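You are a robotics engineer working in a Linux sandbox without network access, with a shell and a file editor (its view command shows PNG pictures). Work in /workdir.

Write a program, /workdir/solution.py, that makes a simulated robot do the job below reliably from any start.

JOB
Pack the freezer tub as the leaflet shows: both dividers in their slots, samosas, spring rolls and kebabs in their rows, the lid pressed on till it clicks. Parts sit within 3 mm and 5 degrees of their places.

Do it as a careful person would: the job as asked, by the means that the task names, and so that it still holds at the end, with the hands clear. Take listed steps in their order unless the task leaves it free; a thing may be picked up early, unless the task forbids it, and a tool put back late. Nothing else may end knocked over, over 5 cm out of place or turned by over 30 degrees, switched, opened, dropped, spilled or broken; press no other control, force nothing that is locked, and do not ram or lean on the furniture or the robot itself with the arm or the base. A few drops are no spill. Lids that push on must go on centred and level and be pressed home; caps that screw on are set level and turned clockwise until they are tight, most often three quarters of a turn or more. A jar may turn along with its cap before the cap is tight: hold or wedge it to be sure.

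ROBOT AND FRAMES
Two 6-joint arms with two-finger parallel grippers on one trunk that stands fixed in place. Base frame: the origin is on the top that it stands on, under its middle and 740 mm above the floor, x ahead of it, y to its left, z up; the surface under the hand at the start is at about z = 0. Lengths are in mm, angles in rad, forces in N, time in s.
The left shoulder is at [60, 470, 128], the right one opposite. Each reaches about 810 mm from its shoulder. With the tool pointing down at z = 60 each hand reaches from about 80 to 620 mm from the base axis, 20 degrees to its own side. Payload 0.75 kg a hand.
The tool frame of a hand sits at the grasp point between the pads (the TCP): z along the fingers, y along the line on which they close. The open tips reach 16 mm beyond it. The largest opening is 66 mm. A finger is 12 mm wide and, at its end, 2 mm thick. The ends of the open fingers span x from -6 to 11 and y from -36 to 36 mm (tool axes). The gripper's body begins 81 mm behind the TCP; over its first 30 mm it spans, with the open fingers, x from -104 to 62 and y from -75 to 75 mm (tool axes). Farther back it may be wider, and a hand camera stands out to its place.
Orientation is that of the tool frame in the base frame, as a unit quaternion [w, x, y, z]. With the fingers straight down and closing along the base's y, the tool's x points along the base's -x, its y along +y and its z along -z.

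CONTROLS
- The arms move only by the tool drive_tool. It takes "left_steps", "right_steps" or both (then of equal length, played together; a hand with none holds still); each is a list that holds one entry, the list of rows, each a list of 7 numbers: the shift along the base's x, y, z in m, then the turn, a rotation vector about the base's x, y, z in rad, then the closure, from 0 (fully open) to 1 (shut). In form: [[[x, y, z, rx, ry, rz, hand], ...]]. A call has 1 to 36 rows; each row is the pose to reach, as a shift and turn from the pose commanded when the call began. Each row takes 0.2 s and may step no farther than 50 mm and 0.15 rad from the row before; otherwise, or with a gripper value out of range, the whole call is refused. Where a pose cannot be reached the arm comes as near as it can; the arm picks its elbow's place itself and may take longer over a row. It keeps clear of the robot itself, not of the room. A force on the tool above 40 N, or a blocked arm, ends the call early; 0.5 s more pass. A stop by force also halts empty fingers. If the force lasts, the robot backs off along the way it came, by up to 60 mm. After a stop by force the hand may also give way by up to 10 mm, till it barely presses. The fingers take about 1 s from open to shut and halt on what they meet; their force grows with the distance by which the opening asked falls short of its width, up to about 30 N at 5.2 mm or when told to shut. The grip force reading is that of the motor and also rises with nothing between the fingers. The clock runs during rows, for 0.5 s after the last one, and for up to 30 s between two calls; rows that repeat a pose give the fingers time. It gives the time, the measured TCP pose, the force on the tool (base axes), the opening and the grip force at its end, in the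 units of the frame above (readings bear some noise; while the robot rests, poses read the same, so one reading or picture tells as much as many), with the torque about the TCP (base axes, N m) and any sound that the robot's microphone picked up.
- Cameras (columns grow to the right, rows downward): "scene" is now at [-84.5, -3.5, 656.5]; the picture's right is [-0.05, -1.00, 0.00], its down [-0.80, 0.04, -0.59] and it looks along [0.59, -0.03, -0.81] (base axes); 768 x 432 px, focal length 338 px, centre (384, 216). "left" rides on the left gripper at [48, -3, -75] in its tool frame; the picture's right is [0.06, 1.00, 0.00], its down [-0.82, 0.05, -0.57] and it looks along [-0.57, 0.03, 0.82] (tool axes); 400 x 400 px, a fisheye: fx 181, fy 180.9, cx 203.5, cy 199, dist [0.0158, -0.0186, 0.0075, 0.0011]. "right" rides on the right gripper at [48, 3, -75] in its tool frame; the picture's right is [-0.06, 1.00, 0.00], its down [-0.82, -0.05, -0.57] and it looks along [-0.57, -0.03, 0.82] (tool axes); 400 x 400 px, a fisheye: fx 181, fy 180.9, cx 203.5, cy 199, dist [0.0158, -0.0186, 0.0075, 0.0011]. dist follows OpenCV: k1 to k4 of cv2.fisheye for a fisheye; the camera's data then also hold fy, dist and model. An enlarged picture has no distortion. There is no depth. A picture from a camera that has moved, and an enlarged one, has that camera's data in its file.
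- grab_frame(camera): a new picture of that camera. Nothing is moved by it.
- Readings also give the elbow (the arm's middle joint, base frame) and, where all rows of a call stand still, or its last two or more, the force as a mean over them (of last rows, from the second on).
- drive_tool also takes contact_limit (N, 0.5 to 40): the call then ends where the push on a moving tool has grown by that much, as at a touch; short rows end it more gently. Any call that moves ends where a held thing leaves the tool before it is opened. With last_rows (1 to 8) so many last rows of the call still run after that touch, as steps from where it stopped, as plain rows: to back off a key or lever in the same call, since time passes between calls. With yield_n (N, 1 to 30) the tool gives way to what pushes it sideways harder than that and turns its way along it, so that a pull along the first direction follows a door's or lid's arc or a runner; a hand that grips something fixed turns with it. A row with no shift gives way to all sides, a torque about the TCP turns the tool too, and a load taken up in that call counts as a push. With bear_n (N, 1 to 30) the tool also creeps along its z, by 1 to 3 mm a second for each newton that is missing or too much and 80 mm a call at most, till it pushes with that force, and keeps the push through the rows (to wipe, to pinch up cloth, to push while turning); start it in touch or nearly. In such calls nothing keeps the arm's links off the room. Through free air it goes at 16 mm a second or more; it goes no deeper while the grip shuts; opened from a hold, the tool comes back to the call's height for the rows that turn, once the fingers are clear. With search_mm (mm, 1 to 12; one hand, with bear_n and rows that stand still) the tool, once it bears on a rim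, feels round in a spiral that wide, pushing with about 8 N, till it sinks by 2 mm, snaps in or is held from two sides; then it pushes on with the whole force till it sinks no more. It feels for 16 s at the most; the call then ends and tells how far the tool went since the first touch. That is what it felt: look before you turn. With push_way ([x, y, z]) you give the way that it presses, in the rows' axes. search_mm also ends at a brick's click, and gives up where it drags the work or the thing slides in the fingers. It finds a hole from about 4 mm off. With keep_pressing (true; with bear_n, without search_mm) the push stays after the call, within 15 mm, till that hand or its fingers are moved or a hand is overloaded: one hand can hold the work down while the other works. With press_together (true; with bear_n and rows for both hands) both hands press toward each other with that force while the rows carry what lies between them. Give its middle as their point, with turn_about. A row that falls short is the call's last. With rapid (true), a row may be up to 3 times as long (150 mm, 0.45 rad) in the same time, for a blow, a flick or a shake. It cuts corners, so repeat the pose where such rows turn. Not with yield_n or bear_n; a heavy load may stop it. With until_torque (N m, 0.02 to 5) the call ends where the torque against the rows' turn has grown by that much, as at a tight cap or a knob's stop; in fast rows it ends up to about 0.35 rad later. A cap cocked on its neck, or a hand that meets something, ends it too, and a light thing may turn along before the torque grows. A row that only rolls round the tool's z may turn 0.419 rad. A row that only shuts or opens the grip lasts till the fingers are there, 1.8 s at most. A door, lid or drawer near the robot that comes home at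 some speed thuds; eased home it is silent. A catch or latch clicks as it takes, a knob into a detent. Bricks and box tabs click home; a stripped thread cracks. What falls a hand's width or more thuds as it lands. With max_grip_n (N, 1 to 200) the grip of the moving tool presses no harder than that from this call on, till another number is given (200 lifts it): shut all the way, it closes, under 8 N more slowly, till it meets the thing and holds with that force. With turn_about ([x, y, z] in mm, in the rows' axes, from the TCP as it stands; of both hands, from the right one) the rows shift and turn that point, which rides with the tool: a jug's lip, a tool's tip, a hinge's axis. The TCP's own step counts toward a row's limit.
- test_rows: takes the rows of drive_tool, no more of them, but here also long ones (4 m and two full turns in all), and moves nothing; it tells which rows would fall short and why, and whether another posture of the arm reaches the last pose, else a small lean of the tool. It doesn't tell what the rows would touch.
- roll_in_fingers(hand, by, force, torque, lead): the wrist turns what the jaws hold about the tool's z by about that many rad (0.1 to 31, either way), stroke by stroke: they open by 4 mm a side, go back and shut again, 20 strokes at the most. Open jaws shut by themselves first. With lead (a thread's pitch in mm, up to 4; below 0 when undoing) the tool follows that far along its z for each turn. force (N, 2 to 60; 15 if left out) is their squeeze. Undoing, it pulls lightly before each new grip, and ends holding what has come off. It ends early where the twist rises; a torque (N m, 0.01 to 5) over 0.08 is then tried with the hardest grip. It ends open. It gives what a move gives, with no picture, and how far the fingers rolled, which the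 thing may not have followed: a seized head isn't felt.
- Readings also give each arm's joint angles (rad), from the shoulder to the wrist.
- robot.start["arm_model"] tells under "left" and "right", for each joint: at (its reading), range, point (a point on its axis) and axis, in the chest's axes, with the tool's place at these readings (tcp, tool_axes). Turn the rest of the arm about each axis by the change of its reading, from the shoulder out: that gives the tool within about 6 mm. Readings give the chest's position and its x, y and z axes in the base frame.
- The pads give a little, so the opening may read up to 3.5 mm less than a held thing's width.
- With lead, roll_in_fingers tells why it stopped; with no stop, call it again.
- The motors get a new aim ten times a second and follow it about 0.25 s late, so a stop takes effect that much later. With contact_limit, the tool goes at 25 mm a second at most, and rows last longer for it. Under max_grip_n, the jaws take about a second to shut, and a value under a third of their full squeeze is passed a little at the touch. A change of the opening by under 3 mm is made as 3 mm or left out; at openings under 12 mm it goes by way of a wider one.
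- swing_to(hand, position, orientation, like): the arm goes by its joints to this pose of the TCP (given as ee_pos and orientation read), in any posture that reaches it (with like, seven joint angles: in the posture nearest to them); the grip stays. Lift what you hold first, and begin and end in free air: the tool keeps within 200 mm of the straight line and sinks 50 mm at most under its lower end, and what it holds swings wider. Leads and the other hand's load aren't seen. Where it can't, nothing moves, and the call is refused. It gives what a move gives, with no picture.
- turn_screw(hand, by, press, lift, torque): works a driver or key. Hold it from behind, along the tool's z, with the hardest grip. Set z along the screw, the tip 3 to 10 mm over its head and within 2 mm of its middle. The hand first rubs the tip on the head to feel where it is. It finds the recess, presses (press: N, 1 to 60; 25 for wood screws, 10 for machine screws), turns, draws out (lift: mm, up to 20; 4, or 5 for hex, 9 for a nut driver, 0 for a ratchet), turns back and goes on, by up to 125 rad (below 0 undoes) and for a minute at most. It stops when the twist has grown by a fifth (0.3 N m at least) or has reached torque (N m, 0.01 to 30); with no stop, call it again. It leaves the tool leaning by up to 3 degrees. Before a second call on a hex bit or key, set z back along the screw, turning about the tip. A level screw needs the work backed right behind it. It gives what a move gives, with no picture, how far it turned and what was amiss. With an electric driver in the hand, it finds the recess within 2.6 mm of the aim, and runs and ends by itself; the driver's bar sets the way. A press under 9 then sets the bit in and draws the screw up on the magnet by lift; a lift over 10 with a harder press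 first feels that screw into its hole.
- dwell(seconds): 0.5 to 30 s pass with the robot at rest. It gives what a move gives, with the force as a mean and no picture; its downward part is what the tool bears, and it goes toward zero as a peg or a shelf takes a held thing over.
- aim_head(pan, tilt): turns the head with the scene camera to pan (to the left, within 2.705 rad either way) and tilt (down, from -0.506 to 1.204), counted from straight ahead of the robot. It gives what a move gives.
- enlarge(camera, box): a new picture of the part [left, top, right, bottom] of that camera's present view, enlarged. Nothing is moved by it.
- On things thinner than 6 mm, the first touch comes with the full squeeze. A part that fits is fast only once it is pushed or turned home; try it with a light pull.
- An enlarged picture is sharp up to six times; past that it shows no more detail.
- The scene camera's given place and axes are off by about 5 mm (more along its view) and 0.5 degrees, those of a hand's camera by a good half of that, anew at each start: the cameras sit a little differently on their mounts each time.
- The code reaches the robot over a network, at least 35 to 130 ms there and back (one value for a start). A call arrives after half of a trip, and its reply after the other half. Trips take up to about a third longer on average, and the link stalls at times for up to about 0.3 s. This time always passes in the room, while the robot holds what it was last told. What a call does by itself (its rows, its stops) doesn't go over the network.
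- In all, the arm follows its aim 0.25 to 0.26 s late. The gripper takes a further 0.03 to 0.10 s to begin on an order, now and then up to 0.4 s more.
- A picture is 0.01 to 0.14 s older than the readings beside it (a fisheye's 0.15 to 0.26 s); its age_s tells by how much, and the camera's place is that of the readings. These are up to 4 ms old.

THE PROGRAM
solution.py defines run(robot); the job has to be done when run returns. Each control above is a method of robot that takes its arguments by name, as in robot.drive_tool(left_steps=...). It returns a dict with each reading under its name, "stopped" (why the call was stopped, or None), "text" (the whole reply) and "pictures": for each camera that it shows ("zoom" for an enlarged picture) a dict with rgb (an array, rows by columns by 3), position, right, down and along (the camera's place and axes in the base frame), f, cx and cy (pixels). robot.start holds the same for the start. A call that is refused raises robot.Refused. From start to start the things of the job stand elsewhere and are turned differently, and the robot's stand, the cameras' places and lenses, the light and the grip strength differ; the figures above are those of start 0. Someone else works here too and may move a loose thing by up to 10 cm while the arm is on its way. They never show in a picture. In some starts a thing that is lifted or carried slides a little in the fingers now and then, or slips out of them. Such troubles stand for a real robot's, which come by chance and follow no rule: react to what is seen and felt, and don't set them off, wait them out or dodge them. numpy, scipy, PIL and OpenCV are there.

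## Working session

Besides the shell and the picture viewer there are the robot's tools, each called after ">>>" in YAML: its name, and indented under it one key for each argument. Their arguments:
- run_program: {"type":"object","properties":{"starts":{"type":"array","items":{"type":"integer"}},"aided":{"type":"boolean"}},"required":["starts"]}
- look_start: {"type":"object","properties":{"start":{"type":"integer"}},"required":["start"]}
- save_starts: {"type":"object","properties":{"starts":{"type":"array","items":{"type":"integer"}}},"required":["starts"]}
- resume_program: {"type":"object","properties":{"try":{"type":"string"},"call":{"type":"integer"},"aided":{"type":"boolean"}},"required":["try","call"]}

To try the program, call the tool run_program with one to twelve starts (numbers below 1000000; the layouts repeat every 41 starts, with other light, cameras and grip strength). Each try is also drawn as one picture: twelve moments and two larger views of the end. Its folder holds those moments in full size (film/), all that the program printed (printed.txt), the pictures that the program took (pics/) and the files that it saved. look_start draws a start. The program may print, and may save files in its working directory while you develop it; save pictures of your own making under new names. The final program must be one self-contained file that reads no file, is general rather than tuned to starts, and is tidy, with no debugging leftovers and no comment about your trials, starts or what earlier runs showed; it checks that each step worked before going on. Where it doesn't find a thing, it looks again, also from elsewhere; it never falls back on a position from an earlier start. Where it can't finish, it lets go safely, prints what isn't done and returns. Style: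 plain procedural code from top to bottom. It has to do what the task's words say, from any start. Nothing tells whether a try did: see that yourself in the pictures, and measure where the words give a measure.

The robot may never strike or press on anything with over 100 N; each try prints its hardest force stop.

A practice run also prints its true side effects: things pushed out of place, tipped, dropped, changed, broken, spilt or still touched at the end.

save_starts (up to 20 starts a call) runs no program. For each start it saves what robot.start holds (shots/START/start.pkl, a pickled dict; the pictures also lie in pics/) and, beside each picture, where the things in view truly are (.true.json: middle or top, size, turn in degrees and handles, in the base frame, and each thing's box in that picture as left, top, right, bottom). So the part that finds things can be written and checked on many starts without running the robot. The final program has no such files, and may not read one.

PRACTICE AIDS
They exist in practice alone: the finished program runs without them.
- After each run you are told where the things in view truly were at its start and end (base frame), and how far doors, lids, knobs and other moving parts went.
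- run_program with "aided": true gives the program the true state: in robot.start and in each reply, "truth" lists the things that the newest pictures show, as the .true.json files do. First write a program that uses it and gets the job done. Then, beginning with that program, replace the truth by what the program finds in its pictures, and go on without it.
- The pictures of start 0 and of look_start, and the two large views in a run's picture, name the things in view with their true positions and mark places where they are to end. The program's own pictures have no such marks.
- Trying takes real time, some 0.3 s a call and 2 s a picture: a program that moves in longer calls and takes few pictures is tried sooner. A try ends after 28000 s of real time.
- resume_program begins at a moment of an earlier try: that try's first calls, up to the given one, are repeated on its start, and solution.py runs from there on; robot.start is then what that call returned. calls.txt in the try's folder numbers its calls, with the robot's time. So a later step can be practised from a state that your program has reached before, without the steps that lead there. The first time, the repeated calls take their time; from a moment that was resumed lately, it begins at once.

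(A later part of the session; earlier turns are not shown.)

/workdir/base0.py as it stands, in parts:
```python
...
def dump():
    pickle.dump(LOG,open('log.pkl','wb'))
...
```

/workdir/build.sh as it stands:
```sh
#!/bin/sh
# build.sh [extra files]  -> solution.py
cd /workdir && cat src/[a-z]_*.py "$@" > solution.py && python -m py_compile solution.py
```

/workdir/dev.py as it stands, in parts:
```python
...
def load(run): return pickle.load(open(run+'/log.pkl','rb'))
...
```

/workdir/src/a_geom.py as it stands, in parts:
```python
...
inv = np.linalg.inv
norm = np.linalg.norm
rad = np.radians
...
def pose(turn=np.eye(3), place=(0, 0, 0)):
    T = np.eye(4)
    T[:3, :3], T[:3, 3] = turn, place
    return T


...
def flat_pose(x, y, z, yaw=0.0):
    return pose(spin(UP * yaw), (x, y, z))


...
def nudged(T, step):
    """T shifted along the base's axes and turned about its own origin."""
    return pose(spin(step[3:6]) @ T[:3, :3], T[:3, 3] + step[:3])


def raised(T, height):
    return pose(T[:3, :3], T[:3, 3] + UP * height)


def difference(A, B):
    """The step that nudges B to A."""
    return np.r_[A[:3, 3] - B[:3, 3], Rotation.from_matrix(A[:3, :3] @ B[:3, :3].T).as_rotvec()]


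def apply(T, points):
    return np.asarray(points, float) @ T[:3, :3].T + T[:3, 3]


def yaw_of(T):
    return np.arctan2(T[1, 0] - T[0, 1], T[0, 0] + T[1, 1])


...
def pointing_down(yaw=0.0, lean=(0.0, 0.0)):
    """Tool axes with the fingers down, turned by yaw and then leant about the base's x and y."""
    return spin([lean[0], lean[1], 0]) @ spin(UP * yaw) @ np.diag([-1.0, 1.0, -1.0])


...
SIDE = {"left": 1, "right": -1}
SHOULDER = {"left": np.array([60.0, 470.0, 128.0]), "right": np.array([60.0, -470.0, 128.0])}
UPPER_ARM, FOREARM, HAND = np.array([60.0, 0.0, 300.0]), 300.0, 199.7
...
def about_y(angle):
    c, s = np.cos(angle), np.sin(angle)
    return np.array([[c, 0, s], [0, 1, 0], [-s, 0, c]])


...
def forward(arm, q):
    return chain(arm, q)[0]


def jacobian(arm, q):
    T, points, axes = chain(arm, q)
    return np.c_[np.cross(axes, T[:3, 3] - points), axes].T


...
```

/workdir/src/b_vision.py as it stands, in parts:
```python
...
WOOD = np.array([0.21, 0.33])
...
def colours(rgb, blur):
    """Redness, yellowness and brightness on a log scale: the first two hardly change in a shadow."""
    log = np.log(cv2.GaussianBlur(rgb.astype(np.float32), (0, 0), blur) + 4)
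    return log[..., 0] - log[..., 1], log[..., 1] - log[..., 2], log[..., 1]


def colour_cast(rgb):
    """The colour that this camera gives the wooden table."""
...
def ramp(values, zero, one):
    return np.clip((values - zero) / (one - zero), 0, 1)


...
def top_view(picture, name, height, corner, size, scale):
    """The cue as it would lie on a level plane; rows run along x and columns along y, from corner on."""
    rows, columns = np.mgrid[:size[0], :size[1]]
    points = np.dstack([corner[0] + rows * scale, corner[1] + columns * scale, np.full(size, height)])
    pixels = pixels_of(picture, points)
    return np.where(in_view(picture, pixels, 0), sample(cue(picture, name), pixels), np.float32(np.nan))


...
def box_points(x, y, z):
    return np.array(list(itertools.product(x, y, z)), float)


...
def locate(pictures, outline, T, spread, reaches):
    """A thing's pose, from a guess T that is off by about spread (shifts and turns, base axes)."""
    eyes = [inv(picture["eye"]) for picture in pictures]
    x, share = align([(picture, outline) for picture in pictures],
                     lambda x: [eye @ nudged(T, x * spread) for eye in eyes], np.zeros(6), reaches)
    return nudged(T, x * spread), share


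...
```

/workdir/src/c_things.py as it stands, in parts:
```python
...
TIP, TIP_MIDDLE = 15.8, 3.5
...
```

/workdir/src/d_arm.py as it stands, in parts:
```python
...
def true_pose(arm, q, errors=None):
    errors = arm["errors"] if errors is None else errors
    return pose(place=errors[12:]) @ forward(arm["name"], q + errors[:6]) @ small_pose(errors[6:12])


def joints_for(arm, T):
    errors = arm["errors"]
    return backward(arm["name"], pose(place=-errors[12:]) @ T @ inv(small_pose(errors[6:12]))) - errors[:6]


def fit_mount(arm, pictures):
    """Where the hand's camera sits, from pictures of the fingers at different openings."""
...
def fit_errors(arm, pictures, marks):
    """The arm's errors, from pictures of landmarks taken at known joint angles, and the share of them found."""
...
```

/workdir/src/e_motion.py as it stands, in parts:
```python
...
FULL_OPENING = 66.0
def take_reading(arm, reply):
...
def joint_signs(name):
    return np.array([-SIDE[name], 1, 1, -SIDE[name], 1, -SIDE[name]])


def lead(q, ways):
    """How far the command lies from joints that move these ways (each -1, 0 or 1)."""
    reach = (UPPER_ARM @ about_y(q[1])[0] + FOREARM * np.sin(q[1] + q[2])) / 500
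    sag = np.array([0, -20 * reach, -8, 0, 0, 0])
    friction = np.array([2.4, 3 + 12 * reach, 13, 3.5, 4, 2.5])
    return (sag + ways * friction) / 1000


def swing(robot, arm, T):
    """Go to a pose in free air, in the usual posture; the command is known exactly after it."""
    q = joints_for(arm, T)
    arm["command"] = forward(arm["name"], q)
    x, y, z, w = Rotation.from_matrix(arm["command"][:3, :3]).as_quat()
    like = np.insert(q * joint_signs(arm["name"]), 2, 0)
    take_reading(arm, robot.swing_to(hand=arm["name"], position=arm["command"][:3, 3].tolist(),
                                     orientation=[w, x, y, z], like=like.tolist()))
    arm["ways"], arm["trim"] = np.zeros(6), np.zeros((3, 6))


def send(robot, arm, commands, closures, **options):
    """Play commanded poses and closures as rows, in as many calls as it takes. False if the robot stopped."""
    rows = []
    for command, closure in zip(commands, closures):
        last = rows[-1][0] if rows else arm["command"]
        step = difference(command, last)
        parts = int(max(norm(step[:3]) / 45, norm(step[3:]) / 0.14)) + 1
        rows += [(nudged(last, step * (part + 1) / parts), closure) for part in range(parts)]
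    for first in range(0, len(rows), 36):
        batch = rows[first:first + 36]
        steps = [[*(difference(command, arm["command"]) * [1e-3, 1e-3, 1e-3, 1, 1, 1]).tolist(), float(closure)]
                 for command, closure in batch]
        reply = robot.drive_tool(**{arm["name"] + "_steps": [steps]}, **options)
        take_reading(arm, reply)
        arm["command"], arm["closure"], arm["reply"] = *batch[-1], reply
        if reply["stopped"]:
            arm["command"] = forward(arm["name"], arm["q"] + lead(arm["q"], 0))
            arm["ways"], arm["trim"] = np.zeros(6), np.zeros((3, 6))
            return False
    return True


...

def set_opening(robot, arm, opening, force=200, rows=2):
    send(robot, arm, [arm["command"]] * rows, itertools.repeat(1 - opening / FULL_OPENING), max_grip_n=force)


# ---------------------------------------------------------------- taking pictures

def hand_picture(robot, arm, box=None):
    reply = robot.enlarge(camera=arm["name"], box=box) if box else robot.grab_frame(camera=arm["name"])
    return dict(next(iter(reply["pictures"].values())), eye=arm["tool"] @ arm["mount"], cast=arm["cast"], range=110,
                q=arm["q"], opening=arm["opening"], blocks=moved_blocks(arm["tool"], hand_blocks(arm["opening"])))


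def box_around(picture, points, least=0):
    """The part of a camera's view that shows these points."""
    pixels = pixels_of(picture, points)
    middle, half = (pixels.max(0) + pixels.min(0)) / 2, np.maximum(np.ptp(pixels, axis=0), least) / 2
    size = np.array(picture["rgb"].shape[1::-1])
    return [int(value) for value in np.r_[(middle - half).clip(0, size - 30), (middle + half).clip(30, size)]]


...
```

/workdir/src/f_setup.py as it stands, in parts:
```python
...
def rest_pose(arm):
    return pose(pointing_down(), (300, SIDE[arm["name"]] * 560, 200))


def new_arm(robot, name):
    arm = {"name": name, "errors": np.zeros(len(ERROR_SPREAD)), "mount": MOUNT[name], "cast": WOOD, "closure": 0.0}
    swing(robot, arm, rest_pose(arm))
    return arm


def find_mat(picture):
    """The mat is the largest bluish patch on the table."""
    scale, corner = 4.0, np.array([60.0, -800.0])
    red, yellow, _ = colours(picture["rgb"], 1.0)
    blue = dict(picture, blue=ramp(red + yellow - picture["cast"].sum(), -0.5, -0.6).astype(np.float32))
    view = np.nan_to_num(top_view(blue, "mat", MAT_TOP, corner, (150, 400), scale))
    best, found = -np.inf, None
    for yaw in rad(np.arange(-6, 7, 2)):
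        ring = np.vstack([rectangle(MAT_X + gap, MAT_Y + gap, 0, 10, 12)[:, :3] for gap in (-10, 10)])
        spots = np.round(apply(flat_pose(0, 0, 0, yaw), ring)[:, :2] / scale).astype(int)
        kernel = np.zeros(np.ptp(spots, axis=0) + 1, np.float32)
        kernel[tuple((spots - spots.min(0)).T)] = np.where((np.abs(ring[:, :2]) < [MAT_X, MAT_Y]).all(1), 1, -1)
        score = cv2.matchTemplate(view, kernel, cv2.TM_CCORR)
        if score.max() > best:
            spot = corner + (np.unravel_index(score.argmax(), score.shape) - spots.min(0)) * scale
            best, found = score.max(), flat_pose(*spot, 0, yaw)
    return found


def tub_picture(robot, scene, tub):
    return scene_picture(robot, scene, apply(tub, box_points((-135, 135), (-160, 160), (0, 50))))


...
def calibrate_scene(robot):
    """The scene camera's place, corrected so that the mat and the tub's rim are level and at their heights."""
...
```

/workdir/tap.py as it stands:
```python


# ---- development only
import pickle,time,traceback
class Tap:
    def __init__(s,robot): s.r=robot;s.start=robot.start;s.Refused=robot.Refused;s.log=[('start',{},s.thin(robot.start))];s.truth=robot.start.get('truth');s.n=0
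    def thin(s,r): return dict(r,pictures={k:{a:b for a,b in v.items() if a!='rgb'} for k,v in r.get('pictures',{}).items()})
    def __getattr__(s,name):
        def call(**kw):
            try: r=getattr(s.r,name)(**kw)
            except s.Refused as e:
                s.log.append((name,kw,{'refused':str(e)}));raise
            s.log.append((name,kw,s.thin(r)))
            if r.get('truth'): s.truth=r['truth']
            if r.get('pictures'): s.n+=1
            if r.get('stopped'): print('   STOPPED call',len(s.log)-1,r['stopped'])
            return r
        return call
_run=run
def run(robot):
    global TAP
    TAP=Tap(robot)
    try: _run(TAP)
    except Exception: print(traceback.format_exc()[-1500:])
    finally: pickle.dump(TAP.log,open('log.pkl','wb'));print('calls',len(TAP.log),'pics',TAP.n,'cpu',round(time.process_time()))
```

View /workdir/tmp/a.png

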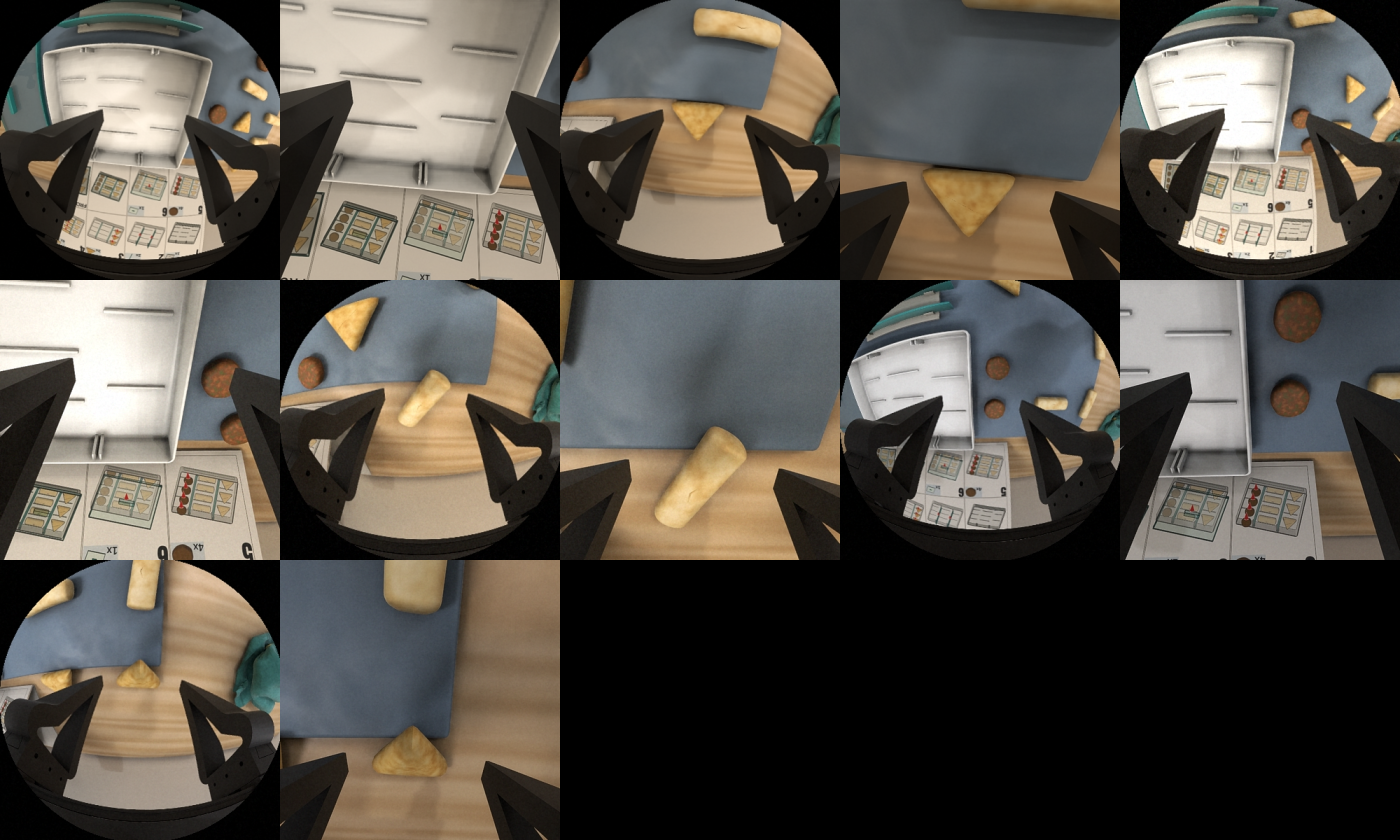

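```bash
cd /workdir && python - <<'E'
s=open('src/e_motion.py').read()
a=s.index('def lead(');b=s.index('def set_opening')
new='''def lead(q, ways):
    """How far the command must lie from joints that are to move these ways (1 or -1), or to rest (0)."""
    reach = (UPPER_ARM @ about_y(q[1])[0] + FOREARM * np.sin(q[1] + q[2])) / 500
    sag = np.array([0, -2.5 - 15 * reach, -8, 0, 0, 0])
    friction = np.array([2.4, 6 + 6 * reach, 7, 2, 2.8, 1.5])
    return (sag + ways * friction) / 1000


def swing(robot, arm, T):
    """Go to a pose in free air, in the usual posture; the command is known exactly after it."""
    q = joints_for(arm, T)
    arm["command"] = forward(arm["name"], q + lead(q, 0))
    x, y, z, w = Rotation.from_matrix(arm["command"][:3, :3]).as_quat()
    like = np.insert(q * joint_signs(arm["name"]), 2, 0)
    take_reading(arm, robot.swing_to(hand=arm["name"], position=arm["command"][:3, 3].tolist(),
                                     orientation=[w, x, y, z], like=like.tolist()))


def send(robot, arm, commands, **options):
    """Play commanded poses as rows, in as many calls as it takes. False if the robot stopped."""
    rows = []
    for command in commands:
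        last = rows[-1] if rows else arm["command"]
        step = difference(command, last)
        parts = int(max(norm(step[:3]) / 45, norm(step[3:]) / 0.14)) + 1
        rows += [nudged(last, step * (part + 1) / parts) for part in range(parts)]
    for first in range(0, len(rows), 36):
        batch = rows[first:first + 36]
        steps = [[*(difference(command, arm["command"]) * [1e-3, 1e-3, 1e-3, 1, 1, 1]).tolist(), float(arm["closure"])]
                 for command in batch]
        reply = robot.drive_tool(**{arm["name"] + "_steps": [steps]}, **options)
        take_reading(arm, reply)
        arm["command"], arm["reply"] = batch[-1], reply
        if reply["stopped"]:
            arm["command"] = forward(arm["name"], arm["q"] + lead(arm["q"], 0))
            return False
    return True


def follow(robot, arm, path, **options):
    """Lead the joints through a list of angles, and let the command come to rest on the last."""
    last, joints, aims = arm["q"], np.arange(6), []
    for q in path:
        ways = np.sign(q - last).astype(int) * (np.abs(q - last) > 3e-4)
        aims.append(q + lead(q, ways) + arm["trim"][ways, joints])
        last = q
    jog = np.array([0, 0.004, 0, 0, 0, 0]) * (ways[1] == 0)
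    aims += [aims[-1] + jog, aims[-1] - jog, last + lead(last, 0)]
    done = send(robot, arm, [forward(arm["name"], aim) for aim in aims], **options)
    if done:
        arm["trim"][ways, joints] += 0.5 * (last - arm["q"]).clip(-0.005, 0.005) * (ways != 0)
    return done


def straight(arm, T, step=12.0, start=None):
    """Joint angles along the straight line to T; the last steps are short."""
    start = arm["tool"] if start is None else start
    way = difference(T, start)
    count = int(max(norm(way[:3]) / step, norm(way[3:]) / 0.08)) + 1
    shares = np.r_[np.arange(1, count), count - 0.4, count] / count
    return [joints_for(arm, nudged(start, way * share)) for share in shares]


def across(arm, start, end):
    """Joint angles from one pose to another that keep the tool's height between the two."""
    first, last = joints_for(arm, start), joints_for(arm, end)
    count = int(max(np.abs(last - first) / [0.07, 0.07, 0.07, 0.12, 0.12, 0.12])) + 2
    path = []
    for share in np.arange(1, count + 1) / count:
        T = true_pose(arm, first + share * (last - first))
        path.append(joints_for(arm, raised(T, start[2, 3] + share * (end - start)[2, 3] - T[2, 3])))
    return path


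def travel(robot, arm, T, height=120):
    start, end = (raised(P, max(0, height - P[2, 3])) for P in (arm["tool"], T))
    path = straight(arm, start, 25) + across(arm, start, end)
    return follow(robot, arm, path + (straight(arm, T, 20, end) if end[2, 3] > T[2, 3] else []))


def settle(robot, arm, T, close=0.5, level=1.0, tries=5):
    """Bring the tool to T: to within close (mm) sideways and level in height. The wrist makes the finest moves."""
    for _ in range(tries):
        miss = difference(T, arm["tool"])
        if norm(miss[:2]) < close and abs(miss[2]) < level and abs(miss[5]) < 0.005 and norm(miss[3:5]) < 0.015:
            return True
        slopes = jacobian(arm["name"], arm["q"] + arm["errors"][:6])
        step = np.r_[0, 0, 0, np.linalg.solve(slopes[[0, 1, 5], 3:], miss[[0, 1, 5]])]
        left = miss - slopes @ step
        if abs(left[2]) > level or norm(left[3:5]) > 0.012:
            step = joints_for(arm, T) - arm["q"]
        if not follow(robot, arm, [arm["q"] + step * (np.abs(step) > 8e-4)]):
            break
    return norm(difference(T, arm["tool"])[:3]) < 2 * max(close, level)


'''
s=s[:a]+new+s[b:]
a=s.index('def set_opening');b=s.index('# ---------------------------------------------------------------- taking')
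s=s[:a]+'''def set_opening(robot, arm, opening, force=200, rows=1):
    arm["closure"] = 1 - opening / FULL_OPENING
    send(robot, arm, [arm["command"]] * rows, max_grip_n=force)


'''+s[b:]
open('src/e_motion.py','w').write(s)
s=open('src/f_setup.py').read()
s=s.replace('''"cast": WOOD, "closure": 0.0}
    swing(robot, arm, rest_pose(arm))
''','''"cast": WOOD, "closure": 0.0,
           "trim": np.zeros((3, 6))}
    swing(robot, arm, rest_pose(arm))
    arm["cast"] = colour_cast(hand_picture(robot, arm, [80, 40, 320, 280])["rgb"])
''')
s=s.replace('''    red, yellow, _ = colours(picture["rgb"], 1.0)
    blue = dict(picture, blue=ramp(red + yellow - picture["cast"].sum(), -0.5, -0.6).astype(np.float32))
    view = np.nan_to_num(top_view(blue, "mat",''','''    view = np.nan_to_num(top_view(picture, "mat",''')
s+='''

def within_reach(arm, T, span=575):
    """T, drawn toward the shoulder as far as the arm's length demands."""
    wrist = T[:3, 3] - T[:3, 2] * HAND - SHOULDER[arm["name"]]
    allowed = np.sqrt(span ** 2 - wrist[2] ** 2) / norm(wrist[:2])
    return nudged(T, np.r_[wrist[:2] * min(0, allowed - 1), 0, 0, 0, 0])


def calibration_poses(arm, mat, tub):
    side = SIDE[arm["name"]]
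    around_tub = [(-40, 0, 170, 0, 0, 0), (-60, 40, 120, 0, 0, 0), (-20, 70, 130, -60, 0, 0), (-50, -10, 130, 50, 0, 0),
                  (0, 30, 120, 0, -15, 10), (-30, 70, 120, -100, 0, 0)]
    around_mat = [(60, 330, 120, 40, 0, 0), (-130, 260, 120, 110, 0, 0), (-200, 60, 120, -40, 0, 0)]
    return [within_reach(arm, pose(pointing_down(rad(side * yaw), rad([side * roll, pitch])), (T[0, 3] + x, T[1, 3] + side * y, z)))
            for T, views in ((tub, around_tub), (mat, around_mat)) for x, y, z, yaw, roll, pitch in views]


def calibrate_arm(robot, arm, mat, tub):
    pictures = []
    for T in calibration_poses(arm, mat, tub):
        travel(robot, arm, T)
        if not pictures:
            fingers = []
            for opening in (26, FULL_OPENING):
                set_opening(robot, arm, opening, rows=3)
                fingers.append(hand_picture(robot, arm, [110, 110, 290, 290]))
            arm["mount"], share = fit_mount(arm, fingers)
        pictures.append(hand_picture(robot, arm))
    travel(robot, arm, rest_pose(arm))
    return pictures
'''
open('src/f_setup.py','w').write(s)
E
cat > x3.py <<'E'
def truth_tub(robot):
    o=[t for t in robot.truth if t['name']=='freezer tub'][0]
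    return flat_pose(*o['centre'][:2],12,rad(o['yaw']+90))
def setup(robot,names=SIDE):
    arms={n:new_arm(robot,n) for n in SIDE}
    scene,mat,tub,share=calibrate_scene(robot)
    print('mat',mat[:3,3],'tub',tub[:3,3],np.degrees(yaw_of(tub)).round(1),round(share,2),'true',truth_tub(robot)[:3,3])
    for n in names:
        arm=arms[n]
        ps=calibrate_arm(robot,arm,mat,tub)
        tub2,sh=locate([tub_picture(robot,scene,tub)],rim_outline,tub,np.array([5,5,.01,1e-4,1e-4,.03]),(6,4,2,1.5))
        arm['errors'],share=fit_errors(arm,ps,[(tub_outline,tub),(mat_outline,mat)])
        take_reading(arm,arm['reply'])
        print(n,round(share,2),'moved',difference(tub2,tub)[:2],round(sh,2),np.degrees(arm['errors'][:6]),arm['errors'][12:],arm['cast'].round(2))
    pickle.dump((arms,{k:v for k,v in scene.items()},mat,tub),open('state.pkl','wb'))
    return arms,scene,mat,tub
def run(robot):
    np.set_printoptions(precision=1,suppress=True,linewidth=170)
    arms,scene,mat,tub=setup(robot)
    rng=np.random.default_rng(1)
    for n,arm in arms.items():
        for k in range(5):
            T=within_reach(arm,pose(pointing_down(rng.uniform(-1.5,1.5),rng.uniform(-.15,.15,2)),(rng.uniform(150,440),SIDE[n]*rng.uniform(0,350),130)),585)
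            travel(robot,arm,T,150)
            e=[difference(T,arm['tool'])[:3]];c=len(robot.log)
            settle(robot,arm,T);e+=[len(robot.log)-c,difference(T,arm['tool'])[:3]]
            T2=raised(T,-25);follow(robot,arm,straight(arm,T2));e+=[difference(T2,arm['tool'])[:3]]
            c=len(robot.log);settle(robot,arm,T2);e+=[len(robot.log)-c,difference(T2,arm['tool'])[:3]]
            T2=nudged(T2,np.r_[rng.normal(0,1,2),0,0,0,0]);c=len(robot.log);settle(robot,arm,T2);e+=[len(robot.log)-c,difference(T2,arm['tool'])[:3]]
            take_reading(arm,robot.dwell(seconds=5));e+=[difference(T2,arm['tool'])[:3]]
            print(*e)
        travel(robot,arm,rest_pose(arm))
        print(arm['trim']*1e3)
E
./build.sh x3.py tap.py
```

```text
(no output)
```

>>> run_program:
  starts: [0,10]
  aided: true

```text
start 0: the program ran to its end; ended at 315 s after 133 calls; force stops 0; side effects: none; picture: runs/010_start0/film.png
truly, at the start (base frame, mm): freezer tub middle [402.0, -8.0, 33.0], turned -90.0 degrees; teal divider middle [245.0, -8.0, 38.0], turned -90.0 degrees; teal divider middle [205.0, -8.0, 38.0], turned -90.0 degrees; samosa middle [146.0, 318.0, 11.0], turned -133.0 degrees; samosa middle [397.0, 280.0, 23.0], turned -31.0 degrees; samosa middle [534.0, 360.0, 14.0], turned 36.0 degrees; spring roll middle [435.0, 380.0, 24.0], turned -87.0 degrees; spring roll middle [355.0, 393.0, 24.0], turned -88.0 degrees; spring roll middle [153.0, 148.0, 12.0], turned -115.0 degrees; spring roll middle [306.0, 267.0, 24.0], turned -93.0 degrees; kebab middle [465.0, 187.0, 21.0], turned -90.0 degrees; kebab middle [385.0, 187.0, 21.0], turned -20.0 degrees; kebab middle [155.0, 63.0, 9.0], turned 179.0 degrees; kebab middle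 [237.0, 274.0, 21.0], turned -31.0 degrees; clear lid middle [378.0, -304.0, 27.0], turned 0.0 degrees; yellow napkin middle [386.0, -594.0, 18.0], its own corners [[355.0, -617.0, 1.0], [272.0, -558.0, 13.0], [461.0, -622.0, 18.0], [483.0, -660.0, 1.0]], 20% lying open
truly, at the end (base frame, mm): freezer tub middle [402.0, -8.0, 33.0], turned -90.0 degrees; teal divider middle [245.0, -8.0, 38.0], turned -90.0 degrees; teal divider middle [205.0, -8.0, 38.0], turned -90.0 degrees; samosa middle [146.0, 318.0, 11.0], turned -133.0 degrees; samosa middle [397.0, 280.0, 23.0], turned -31.0 degrees; samosa middle [534.0, 360.0, 14.0], turned 36.0 degrees; spring roll middle [435.0, 380.0, 24.0], turned -87.0 degrees; spring roll middle [355.0, 393.0, 24.0], turned -88.0 degrees; spring roll middle [153.0, 148.0, 12.0], turned -115.0 degrees; spring roll middle [306.0, 267.0, 24.0], turned -93.0 degrees; kebab middle [465.0, 187.0, 21.0], turned -90.0 degrees; kebab middle [385.0, 187.0, 21.0], turned -20.0 degrees; kebab middle [155.0, 63.0, 9.0], turned 179.0 degrees; kebab middle [237.0, 274.0, 21.0], turned -31.0 degrees; clear lid middle [378.0, -304.0, 27.0], turned 0.0 degrees; yellow napkin middle [386.0, -594.0, 18.0], its own corners [[355.0, -617.0, 1.0], [272.0, -558.0, 13.0], [461.0, -622.0, 18.0], [483.0, -660.0, 1.0]], 20% lying open
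mat [349.    4.6   0. ] tub [400.5  -2.5  12. ] 0.4 0.85 true [402.  -8.  12.]
left 0.8 moved [ 0. -0.] 1.0 [ 0.5  0.2 -0.4 -0.3 -1.3 -1.6] [-10.3   3.    0.3] [0.2 0.3]
right 0.83 moved [0. 0.] 1.0 [ 0.2 -1.   1.2  1.6  0.4 -0. ] [ 8.8  0.7 -3. ] [0.2 0.3]
[ 1.7  1.4 -4.7] 4 [ 0.3 -0.  -0.7] [ 0.2 -0.1 -0. ] 0 [ 0.2 -0.1 -0. ] 2 [-0.3  0.3 -0.2] [-0.1  0.2 -0.1]
[ 0.3  0.9 -0.8] 1 [ 0.5 -0.2 -0.7] [0.5 0.1 0.4] 1 [ 0.1 -0.4  0.2] 1 [-0.  -0.   0.3] [-0.  -0.   0.2]
[ 0.9  0.2 -1.4] 2 [-0.4 -0.2 -0.5] [0.6 0.3 0.8] 3 [0.3 0.1 0.6] 0 [0.  0.1 0.6] [0.  0.2 0.2]
[-0.1 -2.  -0. ] 5 [-0.1  0.7 -0.6] [-0.4  0.2 -0.5] 0 [-0.4  0.2 -0.5] 1 [ 0.1 -0.5 -0.8] [-0.3 -0.2 -1.3]
[-0.6 -0.1 -0.4] 1 [ 0.3  0.3 -0.4] [-0.8  0.6 -0.8] 2 [-0.2  0.3 -0.9] 2 [-0.3  0.  -0.9] [-0.4  0.2 -1.1]
[[ 0.   0.   0.   0.   0.   0. ]
 [ 1.9  3.7  1.1  0.5 -1.7  1.5]
 [-0.5  2.5  3.9  1.7  0.1 -1.1]]
[ 0.3 -0.4 -1.1] 2 [0.2 0.2 0.6] [ 0.5 -0.3 -1.7] 4 [-0.   0.3 -0.4] 2 [ 0.1 -0.3 -0.7] [ 0.1 -0.3 -0.7]
[-0.7 -1.  -1.4] 3 [-0.1  0.3 -0.6] [ 0.1 -0.3 -0.4] 0 [ 0.1 -0.3 -0.4] 1 [-0.3  0.3 -0.3] [-0.4  0.2 -0.7]
[-0.4 -0.1 -0.4] 0 [-0.4 -0.1 -0.4] [-0.  -0.5 -1.2] 1 [0.2 0.1 0.3] 2 [ 0.2 -0.2  0. ] [-0.1 -0.2 -0.6]
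[0.1 1.7 0.6] 1 [-0.1 -0.2  0. ] [-1.1 -0.4 -0.2] 1 [-0.1 -0.  -0.1] 0 [-0.   0.3 -0.1] [-0.   0.3 -0.2]
[-0.1  0.3  0.9] 0 [-0.1  0.3  0.9] [-0.4 -0.3  0.1] 0 [-0.4 -0.3  0.1] 1 [0.4 0.1 0.3] [ 0.3 -0.1  0.2]
[[ 0.   0.   0.   0.   0.   0. ]
 [-1.6 -1.8  3.   0.5  1.7 -1.8]
 [ 0.6  3.  -0.9  0.2 -2.8  0. ]]
calls 134 pics 30 cpu 5

start 10: the program ran to its end; ended at 361 s after 163 calls; force stops 0; side effects: none; picture: runs/010_start10/film.png
truly, at the start (base frame, mm): freezer tub middle [402.0, -108.0, 33.0], turned -90.0 degrees; teal divider middle [245.0, -108.0, 38.0], turned -90.0 degrees; teal divider middle [205.0, -108.0, 38.0], turned -90.0 degrees; samosa middle [223.0, 153.0, 23.0], turned -154.0 degrees; samosa middle [541.0, 222.0, 12.0], turned -176.0 degrees; samosa middle [535.0, 308.0, 13.0], turned -11.0 degrees; spring roll middle [436.0, 177.0, 24.0], turned -176.0 degrees; spring roll middle [364.0, 262.0, 24.0], turned 177.0 degrees; spring roll middle [270.0, 260.0, 24.0], turned 25.0 degrees; spring roll middle [172.0, 252.0, 21.0], turned 135.0 degrees; kebab middle [465.0, 117.0, 21.0], turned 91.0 degrees; kebab middle [359.0, 101.0, 21.0], turned 106.0 degrees; kebab middle [201.0, 49.0, 21.0], turned 130.0 degrees; kebab middle [136.0, -78.0, 9.0], turned -103.0 degrees; clear lid middle [350.0, -436.0, 27.0], turned -104.0 degrees; yellow napkin middle [386.0, -694.0, 18.0], its own corners [[355.0, -717.0, 1.0], [272.0, -658.0, 13.0], [461.0, -722.0, 18.0], [483.0, -760.0, 1.0]], 20% lying open
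truly, at the end (base frame, mm): freezer tub middle [402.0, -108.0, 33.0], turned -90.0 degrees; teal divider middle [245.0, -108.0, 38.0], turned -90.0 degrees; teal divider middle [205.0, -108.0, 38.0], turned -90.0 degrees; samosa middle [223.0, 153.0, 23.0], turned -154.0 degrees; samosa middle [541.0, 222.0, 12.0], turned -176.0 degrees; samosa middle [535.0, 308.0, 13.0], turned -11.0 degrees; spring roll middle [436.0, 177.0, 24.0], turned -176.0 degrees; spring roll middle [364.0, 262.0, 24.0], turned 177.0 degrees; spring roll middle [270.0, 260.0, 24.0], turned 25.0 degrees; spring roll middle [172.0, 252.0, 21.0], turned 135.0 degrees; kebab middle [465.0, 117.0, 21.0], turned 91.0 degrees; kebab middle [359.0, 101.0, 21.0], turned 106.0 degrees; kebab middle [201.0, 49.0, 21.0], turned 130.0 degrees; kebab middle [136.0, -78.0, 9.0], turned -103.0 degrees; clear lid middle [350.0, -436.0, 27.0], turned -104.0 degrees; yellow napkin middle [386.0, -694.0, 18.0], its own corners [[355.0, -717.0, 1.0], [272.0, -658.0, 13.0], [461.0, -722.0, 18.0], [483.0, -760.0, 1.0]], 20% lying open
mat [355.1 -94.4   0. ] tub [ 406.6 -102.1   12. ] 0.3 0.91 true [ 402. -108.   12.]
left 0.89 moved [0. 0.] 1.0 [ 1.3 -0.3  0.  -3.1  1.1 -2.3] [5.5 5.7 0.7] [0.2 0.3]
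right 0.86 moved [0. 0.] 1.0 [ 1.   0.2 -0.1 -1.5  1.9 -0.1] [14.3  3.6 -1.3] [0.3 0.4]
[ 1.3  0.2 -1. ] 2 [0.2 0.3 0.5] [ 1.   0.2 -0.8] 4 [-0.5  0.  -0.2] 2 [-0.1  0.4 -0.5] [-0.1  0.3 -0.2]
[-0.5  0.1  0.9] 4 [-0.1 -0.5  0.5] [ 0.  -0.8  0.1] 5 [-0.1 -0.  -0.1] 1 [ 0.3 -0.2  0.2] [ 0.2 -0.1  0. ]
[-0.7 -0.2 -0.3] 5 [-0.1 -0.4 -0.9] [-0.6 -0.7 -0.6] 5 [-0.2 -0.6 -0.9] 2 [-0.4 -0.  -0.9] [-0.1 -0.3 -0.6]
[0.9 0.3 0.1] 1 [ 0.  -0.4  0.3] [0.  0.8 0.4] 5 [0.4 0.7 0.2] 0 [0.2 0.3 0.2] [-0.2  0.4 -0.3]
[-0.7 -0.1 -0.3] 3 [-0.3 -0.2 -0.6] [ 0.1  0.7 -0. ] 1 [ 0.3 -0.1 -0.3] 3 [ 0.3 -0.1  0.3] [-0.   0.3  0. ]
[[ 0.   0.   0.   0.   0.   0. ]
 [ 2.7 -1.8  2.   0.9  0.2  0.2]
 [-0.1  2.6  0.6  1.1 -0.5 -2.5]]
[ 1.5 -0.1 -0.7] 1 [ 0.1 -0.  -0.6] [ 0.6 -1.2 -0.6] 3 [ 0.  -0.4 -1. ] 3 [-0.2 -0.4 -0. ] [-0.1 -0.3  0.2]
[ 1.  -0.   0.8] 4 [0.2 0.2 0.3] [ 0.7 -0.3  0.1] 5 [ 0.1 -0.6  0.3] 1 [-0.3  0.1  0.1] [-0.5 -0.2 -0.4]
[ 0.1  0.6 -0.2] 3 [-0.5  0.2 -0.7] [ 0.2  0.3 -0.2] 0 [ 0.2  0.3 -0.2] 1 [ 0.3 -0.3 -0.6] [ 0.5 -0.7 -0.9]
[0.4 0.6 0.2] 1 [-0.  0. -0.] [-0.3 -0.1 -0.1] 0 [-0.3 -0.1 -0.1] 0 [-0.2  0.2 -0.1] [-0.3  0.3 -0.5]
[-0.7 -0.3 -0.7] 5 [ 0.1  0.2 -0.3] [0.9 1.9 0.3] 1 [ 0.2 -0.3 -0.2] 1 [-0.2  0.   0.1] [-0.2 -0.1 -0.2]
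[[ 0.   0.   0.   0.   0.   0. ]
 [-2.9  1.5 -0.1 -1.6 -2.9 -3.2]
 [-0.1  1.1  1.   0.6 -5.2  2.7]]
calls 164 pics 30 cpu 5
```

```bash
cd /workdir && ls -l --time-style=full-iso runs/010_start0 runs/010_start10 | cut -c25-; ls -l --time-style=full-iso runs/010_start0/pics | sed -n '2p;3p;$p'; head -20 runs/010_start0/calls.txt | cut -c1-150; tail -3 runs/010_start0/calls.txt | cut -c1-150; ls -l --time-style=full-iso runs/007_*/log.pkl
```

```text
    2801 1970-01-01 00:00:00.000000000 +0000 calls.txt
    4096 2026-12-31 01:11:00.609594252 +0000 film
 1282464 1970-01-01 00:00:00.000000000 +0000 film.png
  601583 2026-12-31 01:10:48.593593813 +0000 log.pkl
    4096 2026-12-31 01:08:06.286040371 +0000 pics
    1535 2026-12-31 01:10:48.593593813 +0000 printed.txt
   36332 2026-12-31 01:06:16.335065195 +0000 solution.py
 3661445 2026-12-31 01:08:07.898102695 +0000 state.pkl



    3491 1970-01-01 00:00:00.000000000 +0000 calls.txt
    4096 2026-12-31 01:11:45.257595884 +0000 film
 1389476 1970-01-01 00:00:00.000000000 +0000 film.png
  739068 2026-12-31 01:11:33.445595452 +0000 log.pkl
    4096 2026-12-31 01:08:11.759973685 +0000 pics
    1534 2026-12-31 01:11:33.445595452 +0000 printed.txt
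   36332 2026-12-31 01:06:17.278988128 +0000 solution.py
 3661450 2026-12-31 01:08:13.485864522 +0000 state.pkl
-rw-r--r-- 1 agent agent    269 1970-01-01 00:00:00.000000000 +0000 000_left.json
-rw-r--r-- 1 agent agent 182131 1970-01-01 00:00:00.000000000 +0000 000_left.png
-rw-r--r-- 1 agent agent 432437 1970-01-01 00:00:00.000000000 +0000 073_zoom.png
1 1.2 s swing_to
2 1.3 s enlarge
3 2.5 s swing_to
4 2.6 s enlarge
5 3.8 s aim_head
6 3.9 s grab_frame
7 4.4 s enlarge
8 4.5 s enlarge
9 4.6 s enlarge
10 10.5 s drive_tool
11 12.3 s drive_tool
12 12.4 s enlarge
13 14.0 s drive_tool
14 14.1 s enlarge
15 14.2 s grab_frame
16 16.9 s drive_tool
17 17.0 s grab_frame
18 20.8 s drive_tool
19 20.9 s grab_frame
20 26.3 s drive_tool
131 303.3 s drive_tool
132 308.9 s dwell
133 314.9 s drive_tool
-rw-r--r-- 1 agent agent 23641170 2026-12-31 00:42:22.017531439 +0000 runs/007_start0/log.pkl
-rw-r--r-- 1 agent agent 23641286 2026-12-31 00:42:21.485531419 +0000 runs/007_start10/log.pkl
-rw-r--r-- 1 agent agent 23640996 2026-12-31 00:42:31.973531803 +0000 runs/007_start13/log.pkl
-rw-r--r-- 1 agent agent 23642157 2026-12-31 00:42:20.257531374 +0000 runs/007_start15/log.pkl
-rw-r--r-- 1 agent agent 23641099 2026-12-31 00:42:20.125531370 +0000 runs/007_start19/log.pkl
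-rw-r--r-- 1 agent agent 23640908 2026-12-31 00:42:33.577531861 +0000 runs/007_start8/log.pkl
```

```bash
cd /workdir && sed -n '70,76p' runs/010_start0/calls.txt; cat > xa.py <<'E'
def truth_of(robot,name): return [t for t in robot.truth if t['name']==name]
def restore(robot,run):
    np.set_printoptions(precision=1,suppress=True,linewidth=170)
    arms,scene,mat,tub=pickle.load(open('/workdir/runs/%s/state.pkl'%run,'rb'))
    return arms,scene,mat,tub
def scene_tub(robot,scene,tub):
    p=tub_picture(robot,scene,tub)
    return locate([p],rim_outline,tub,np.array([10,10,.01,1e-4,1e-4,.05]),(12,8,6,4,2,1.5))
def hand_tub(robot,arm,tub):
    p=hand_picture(robot,arm)
    return locate([p],tub_outline,tub,np.array([8,8,1,.003,.003,.05]),(14,10,6,4,2,1.5))
E
cat > x4.py <<'E'
def run(robot):
    arms,scene,mat,tub=restore(robot,'010_start0')
    for n,yaw in(('right',0),('left',90),('right',-90)):
        arm=arms[n];s=SIDE[n];set_opening(robot,arm,20,rows=3)
        ext=arm['opening']/2+1 if yaw==0 else 2
        R=pointing_down(rad(yaw));tub0=tub
        at=lambda d,h:tub0@pose(R,(0,s*(132.4-ext-d),42+TIP-h))
        travel(robot,arm,at(22,-10))
        for h in(6,14,22,29,35):
            follow(robot,arm,straight(arm,at(22,h)))
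            follow(robot,arm,straight(arm,at(0,h),6));settle(robot,arm,at(0,h),1,1,2)
            t,sh=hand_tub(robot,arm,tub);tub=flat_pose(*t[:2,3],12,yaw_of(t))
            rel=inv(t)@arm['tool']
            print(n,yaw,'h %.1f'%(42+TIP-rel[2,3]),'gap to TCP %.1f'%(132.4-abs(rel[1,3])),'half open',arm['opening']/2,'toolx',rel[:3,0].round(2),'lean',np.degrees(rel[:2,2]),'tub',tub[:2,3],np.degrees(yaw_of(t)).round(1),round(sh,2),truth_of(robot,'freezer tub')[0]['centre'],arm['force'])
            follow(robot,arm,straight(arm,at(22,h)))
        travel(robot,arm,rest_pose(arm))
        print('scene',scene_tub(robot,scene,tub)[0][:2,3])
E
./build.sh xa.py x4.py tap.py
```

```text
70 148.4 s drive_tool
71 149.8 s drive_tool
72 151.2 s drive_tool
73 156.8 s dwell
74 160.4 s drive_tool
75 161.8 s drive_tool
76 163.2 s drive_tool
```

>>> resume_program:
  try: "010_start0"
  call: 73
  aided: true

```text
start 0: the program ran to its end; ended at 346 s after 113 calls; force stops 1, the hardest at 40 N; side effects: none; picture: runs/011_start0/film.png
truly, at the start (base frame, mm): freezer tub middle [402.0, -8.0, 33.0], turned -90.0 degrees; teal divider middle [245.0, -8.0, 38.0], turned -90.0 degrees; teal divider middle [205.0, -8.0, 38.0], turned -90.0 degrees; samosa middle [146.0, 318.0, 11.0], turned -133.0 degrees; samosa middle [397.0, 280.0, 23.0], turned -31.0 degrees; samosa middle [534.0, 360.0, 14.0], turned 36.0 degrees; spring roll middle [435.0, 380.0, 24.0], turned -87.0 degrees; spring roll middle [355.0, 393.0, 24.0], turned -88.0 degrees; spring roll middle [153.0, 148.0, 12.0], turned -115.0 degrees; spring roll middle [306.0, 267.0, 24.0], turned -93.0 degrees; kebab middle [465.0, 187.0, 21.0], turned -90.0 degrees; kebab middle [385.0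, 187.0, 21.0], turned -20.0 degrees; kebab middle [155.0, 63.0, 9.0], turned 179.0 degrees; kebab middle [237.0, 274.0, 21.0], turned -31.0 degrees; clear lid middle [378.0, -304.0, 27.0], turned 0.0 degrees; yellow napkin middle [386.0, -594.0, 18.0], its own corners [[355.0, -617.0, 1.0], [272.0, -558.0, 13.0], [461.0, -622.0, 18.0], [483.0, -660.0, 1.0]], 20% lying open
truly, at the end (base frame, mm): freezer tub middle [410.0, 13.0, 33.0], turned -91.0 degrees; teal divider middle [245.0, -8.0, 38.0], turned -90.0 degrees; teal divider middle [205.0, -8.0, 38.0], turned -90.0 degrees; samosa middle [146.0, 318.0, 11.0], turned -133.0 degrees; samosa middle [397.0, 280.0, 23.0], turned -31.0 degrees; samosa middle [535.0, 361.0, 13.0], turned 34.0 degrees; spring roll middle [435.0, 380.0, 24.0], turned -87.0 degrees; spring roll middle [355.0, 393.0, 24.0], turned -88.0 degrees; spring roll middle [153.0, 148.0, 12.0], turned -115.0 degrees; spring roll middle [306.0, 267.0, 24.0], turned -93.0 degrees; kebab middle [465.0, 187.0, 21.0], turned -90.0 degrees; kebab middle [385.0, 187.0, 21.0], turned -20.0 degrees; kebab middle [155.0, 63.0, 9.0], turned 179.0 degrees; kebab middle [237.0, 274.0, 21.0], turned -31.0 degrees; clear lid middle [378.0, -304.0, 27.0], turned 0.0 degrees; yellow napkin middle [386.0, -594.0, 18.0], its own corners [[355.0, -617.0, 1.0], [272.0, -558.0, 13.0], [461.0, -622.0, 18.0], [483.0, -660.0, 1.0]], 20% lying open
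right 0 h 7.4 gap to TCP 15.2 half open 10.0 toolx [-1. -0.  0.] lean [-0.  -0.1] tub [399.2  -5.1] 0.3 1.0 [402.0, -10.0, 33.0] [-0.7  0.  -0.6]
right 0 h 12.6 gap to TCP 17.6 half open 10.1 toolx [-1. -0.  0.] lean [-0.   0.3] tub [398.4  -8.2] -0.1 0.98 [401.0, -13.0, 33.0] [1.2 1.5 0.3]
right 0 h 21.6 gap to TCP 21.4 half open 10.0 toolx [-1. -0.  0.] lean [-0.   0.1] tub [397.  -11.3] -0.3 1.0 [400.0, -16.0, 33.0] [ 1.4  2.1 -0.3]
right 0 h 27.9 gap to TCP 24.3 half open 10.0 toolx [-1. -0. -0.] lean [0.2 0.1] tub [396.5 -14.8] -0.8 0.95 [400.0, -20.0, 33.0] [ 0.7  0.1 -0.4]
right 0 h 33.0 gap to TCP 26.5 half open 9.85 toolx [-1. -0. -0.] lean [0.1 0.2] tub [396.5 -16.5] -0.9 1.0 [399.0, -21.0, 33.0] [-0.9 -0.9  0.8]
scene [398.1 -15.4]
left 90 h 22.5 gap to TCP 116.5 half open 10.25 toolx [-0.8  0.5 -0.2] lean [12.6  0.3] tub [397.9 -14.4] -1.2 0.8 [400.0, -21.0, 33.0] [-3.3  4.2 -0.4]
left 90 h 31.6 gap to TCP 128.0 half open 10.0 toolx [-0.9  0.3 -0.2] lean [10.6  3.4] tub [398.9 -14.7] -0.8 0.85 [400.0, -21.0, 33.0] [-7.2 11.3  3.4]
left 90 h 35.4 gap to TCP 103.8 half open 9.85 toolx [-0.7  0.7 -0.2] lean [14.7  0.7] tub [402.4 -18.8] -2.0 0.85 [406.0, -31.0, 33.0] [-1.7  6.3 11.3]
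left 90 h 36.1 gap to TCP 123.1 half open 9.85 toolx [-1.   0.1 -0.2] lean [9.5 3.7] tub [404.5 -24.6] -1.7 0.5 [406.0, -33.0, 33.0] [-5.8  8.  23.1]
   STOPPED call 75 stopped in row 3 (left hand): the force on the tool passed its limit at 40 N (the readings are from after the stop); the commanded pose is now the measured one
left 90 h 35.2 gap to TCP -10.9 half open 10.25 toolx [ 0. -1.  0.] lean [-0.1 -0.4] tub [404.2 -28.5] -1.0 0.46 [405.0, -5.0, 33.0] [-1.4  0.4 -0.3]
scene [398.4 -34.1]
right -90 h 5.5 gap to TCP -0.0 half open 10.1 toolx [-0.  1.  0.] lean [0.2 0.2] tub [418.2 -26.3] -2.6 0.45 [405.0, -5.0, 33.0] [2.7 2.6 0.8]
right -90 h 15.0 gap to TCP -2.2 half open 10.1 toolx [ 0.  1. -0.] lean [-0.  -0.1] tub [409.9 -24.2] -0.7 0.66 [407.0, 0.0, 33.0] [-0.7  0.7  0.1]
right -90 h 21.9 gap to TCP -4.5 half open 10.1 toolx [-0.  1.  0.] lean [0.1 0.2] tub [410.6 -21.6] -1.8 0.67 [408.0, 6.0, 33.0] [ 0.2  0.9 -0.3]
right -90 h 29.3 gap to TCP -7.2 half open 10.1 toolx [-0.  1.  0.] lean [-0.2  0.3] tub [409.9 -19.2] -3.0 0.47 [409.0, 10.0, 33.0] [-0.9 -1.8 -1.8]
right -90 h 35.7 gap to TCP -9.2 half open 10.1 toolx [-0.1  1.   0. ] lean [-0.   0.4] tub [410. -17.] -4.1 0.46 [410.0, 11.0, 33.0] [-1.  -1.2 -0.3]
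scene [408.5 -11.5]
calls 114 pics 18 cpu 1
```

```bash
cd /workdir && python - <<'E'
from dev import *
L=load('runs/010_start0')
print([(i,n) for i,(n,k,r) in enumerate(L[:70]) if r.get('pictures')])
E
ls runs/010_start0/pics | grep png | tr '\n' ' '; cat >> xa.py <<'E'
def shot(robot,arm,points,name,least=40):
    fish=dict(FISH,eye=arm['tool']@arm['mount'])
    p=hand_picture(robot,arm,box_around(fish,points,least));cv2.imwrite(name+'.png',p['rgb'][...,::-1]);return p
FISH=dict(model='fisheye',f=181,fy=181,cx=203.5,cy=199,dist=[0.0158,-0.0186,0.0075,0.0011],rgb=np.zeros((400,400,3)))
E
sed -i 's/^    return arms,scene,mat,tub$/    for a in arms.values(): swing(robot,a,rest_pose(a))\n    return arms,scene,mat,tub/' xa.py
cat > x5.py <<'E'
def run(robot):
    arms,scene,mat,tub=restore(robot,'010_start0')
    arm=arms['right'];K=[]
    def sh(*a,**k): K.append(shot(robot,arm,*a,**k))
    y0=tub[1,3]
    travel(robot,arm,pose(pointing_down(0,(0,-.5)),(175,y0-100,90)))
    sh(box_points((203,),(y0-125,y0-70),(12,60)),'d1')
    sh(box_points((203,),(y0-130,y0+130),(12,60)),'d2')
    travel(robot,arm,pose(pointing_down(rad(90)),(225,y0-130,90)))
    sh(box_points((180,270),(y0-115,y0-50),(12,60)),'d3')
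    travel(robot,arm,tub@pose(pointing_down(),(70,-56,75)))
    sh(apply(tub,box_points((100,113),(-70,-42),(0,42))),'s1')
    travel(robot,arm,tub@pose(pointing_down(rad(-70)),(85,-15,70)))
    sh(apply(tub,box_points((95,113),(-60,-52),(0,42))),'s2')
    travel(robot,arm,pose(pointing_down(0),(378-40,y0-296,110)))
    sh(box_points((378-50,378+50),(y0-296-20,y0-296+20),(12,45)),'l1')
    K.append(hand_picture(robot,arm));cv2.imwrite('l2.png',K[-1]['rgb'][...,::-1])
    travel(robot,arm,pose(pointing_down(0,(0,-.5)),(190,y0-296-100,70)))
    sh(box_points((235,270),(y0-296-125,y0-296-85),(12,35)),'l3')
    pickle.dump(K,open('K.pkl','wb'))
E
./build.sh xa.py x5.py tap.py
```

```text
[(0, 'start'), (2, 'enlarge'), (4, 'enlarge'), (6, 'grab_frame'), (7, 'enlarge'), (8, 'enlarge'), (9, 'enlarge'), (12, 'enlarge'), (14, 'enlarge'), (15, 'grab_frame'), (17, 'grab_frame'), (19, 'grab_frame'), (21, 'grab_frame'), (23, 'grab_frame'), (25, 'grab_frame'), (28, 'grab_frame'), (30, 'grab_frame'), (32, 'grab_frame'), (34, 'enlarge'), (37, 'enlarge'), (39, 'enlarge'), (40, 'grab_frame'), (42, 'grab_frame'), (44, 'grab_frame'), (46, 'grab_frame'), (48, 'grab_frame'), (50, 'grab_frame'), (52, 'grab_frame'), (54, 'grab_frame'), (56, 'grab_frame'), (58, 'enlarge')]
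000_left.png 000_right.png 000_scene.png 002_zoom.png 004_zoom.png 006_scene.png 007_zoom.png 008_zoom.png 009_zoom.png 013_zoom.png 015_zoom.png 016_left.png 019_left.png 021_left.png 024_left.png 026_left.png 029_left.png 033_left.png 036_left.png 039_left.png 042_zoom.png 046_zoom.png 048_zoom.png 049_right.png 052_right.png 054_right.png 057_right.png 059_right.png 062_right.png 065_right.png 067_right.png 070_right.png 073_zoom.png 
```

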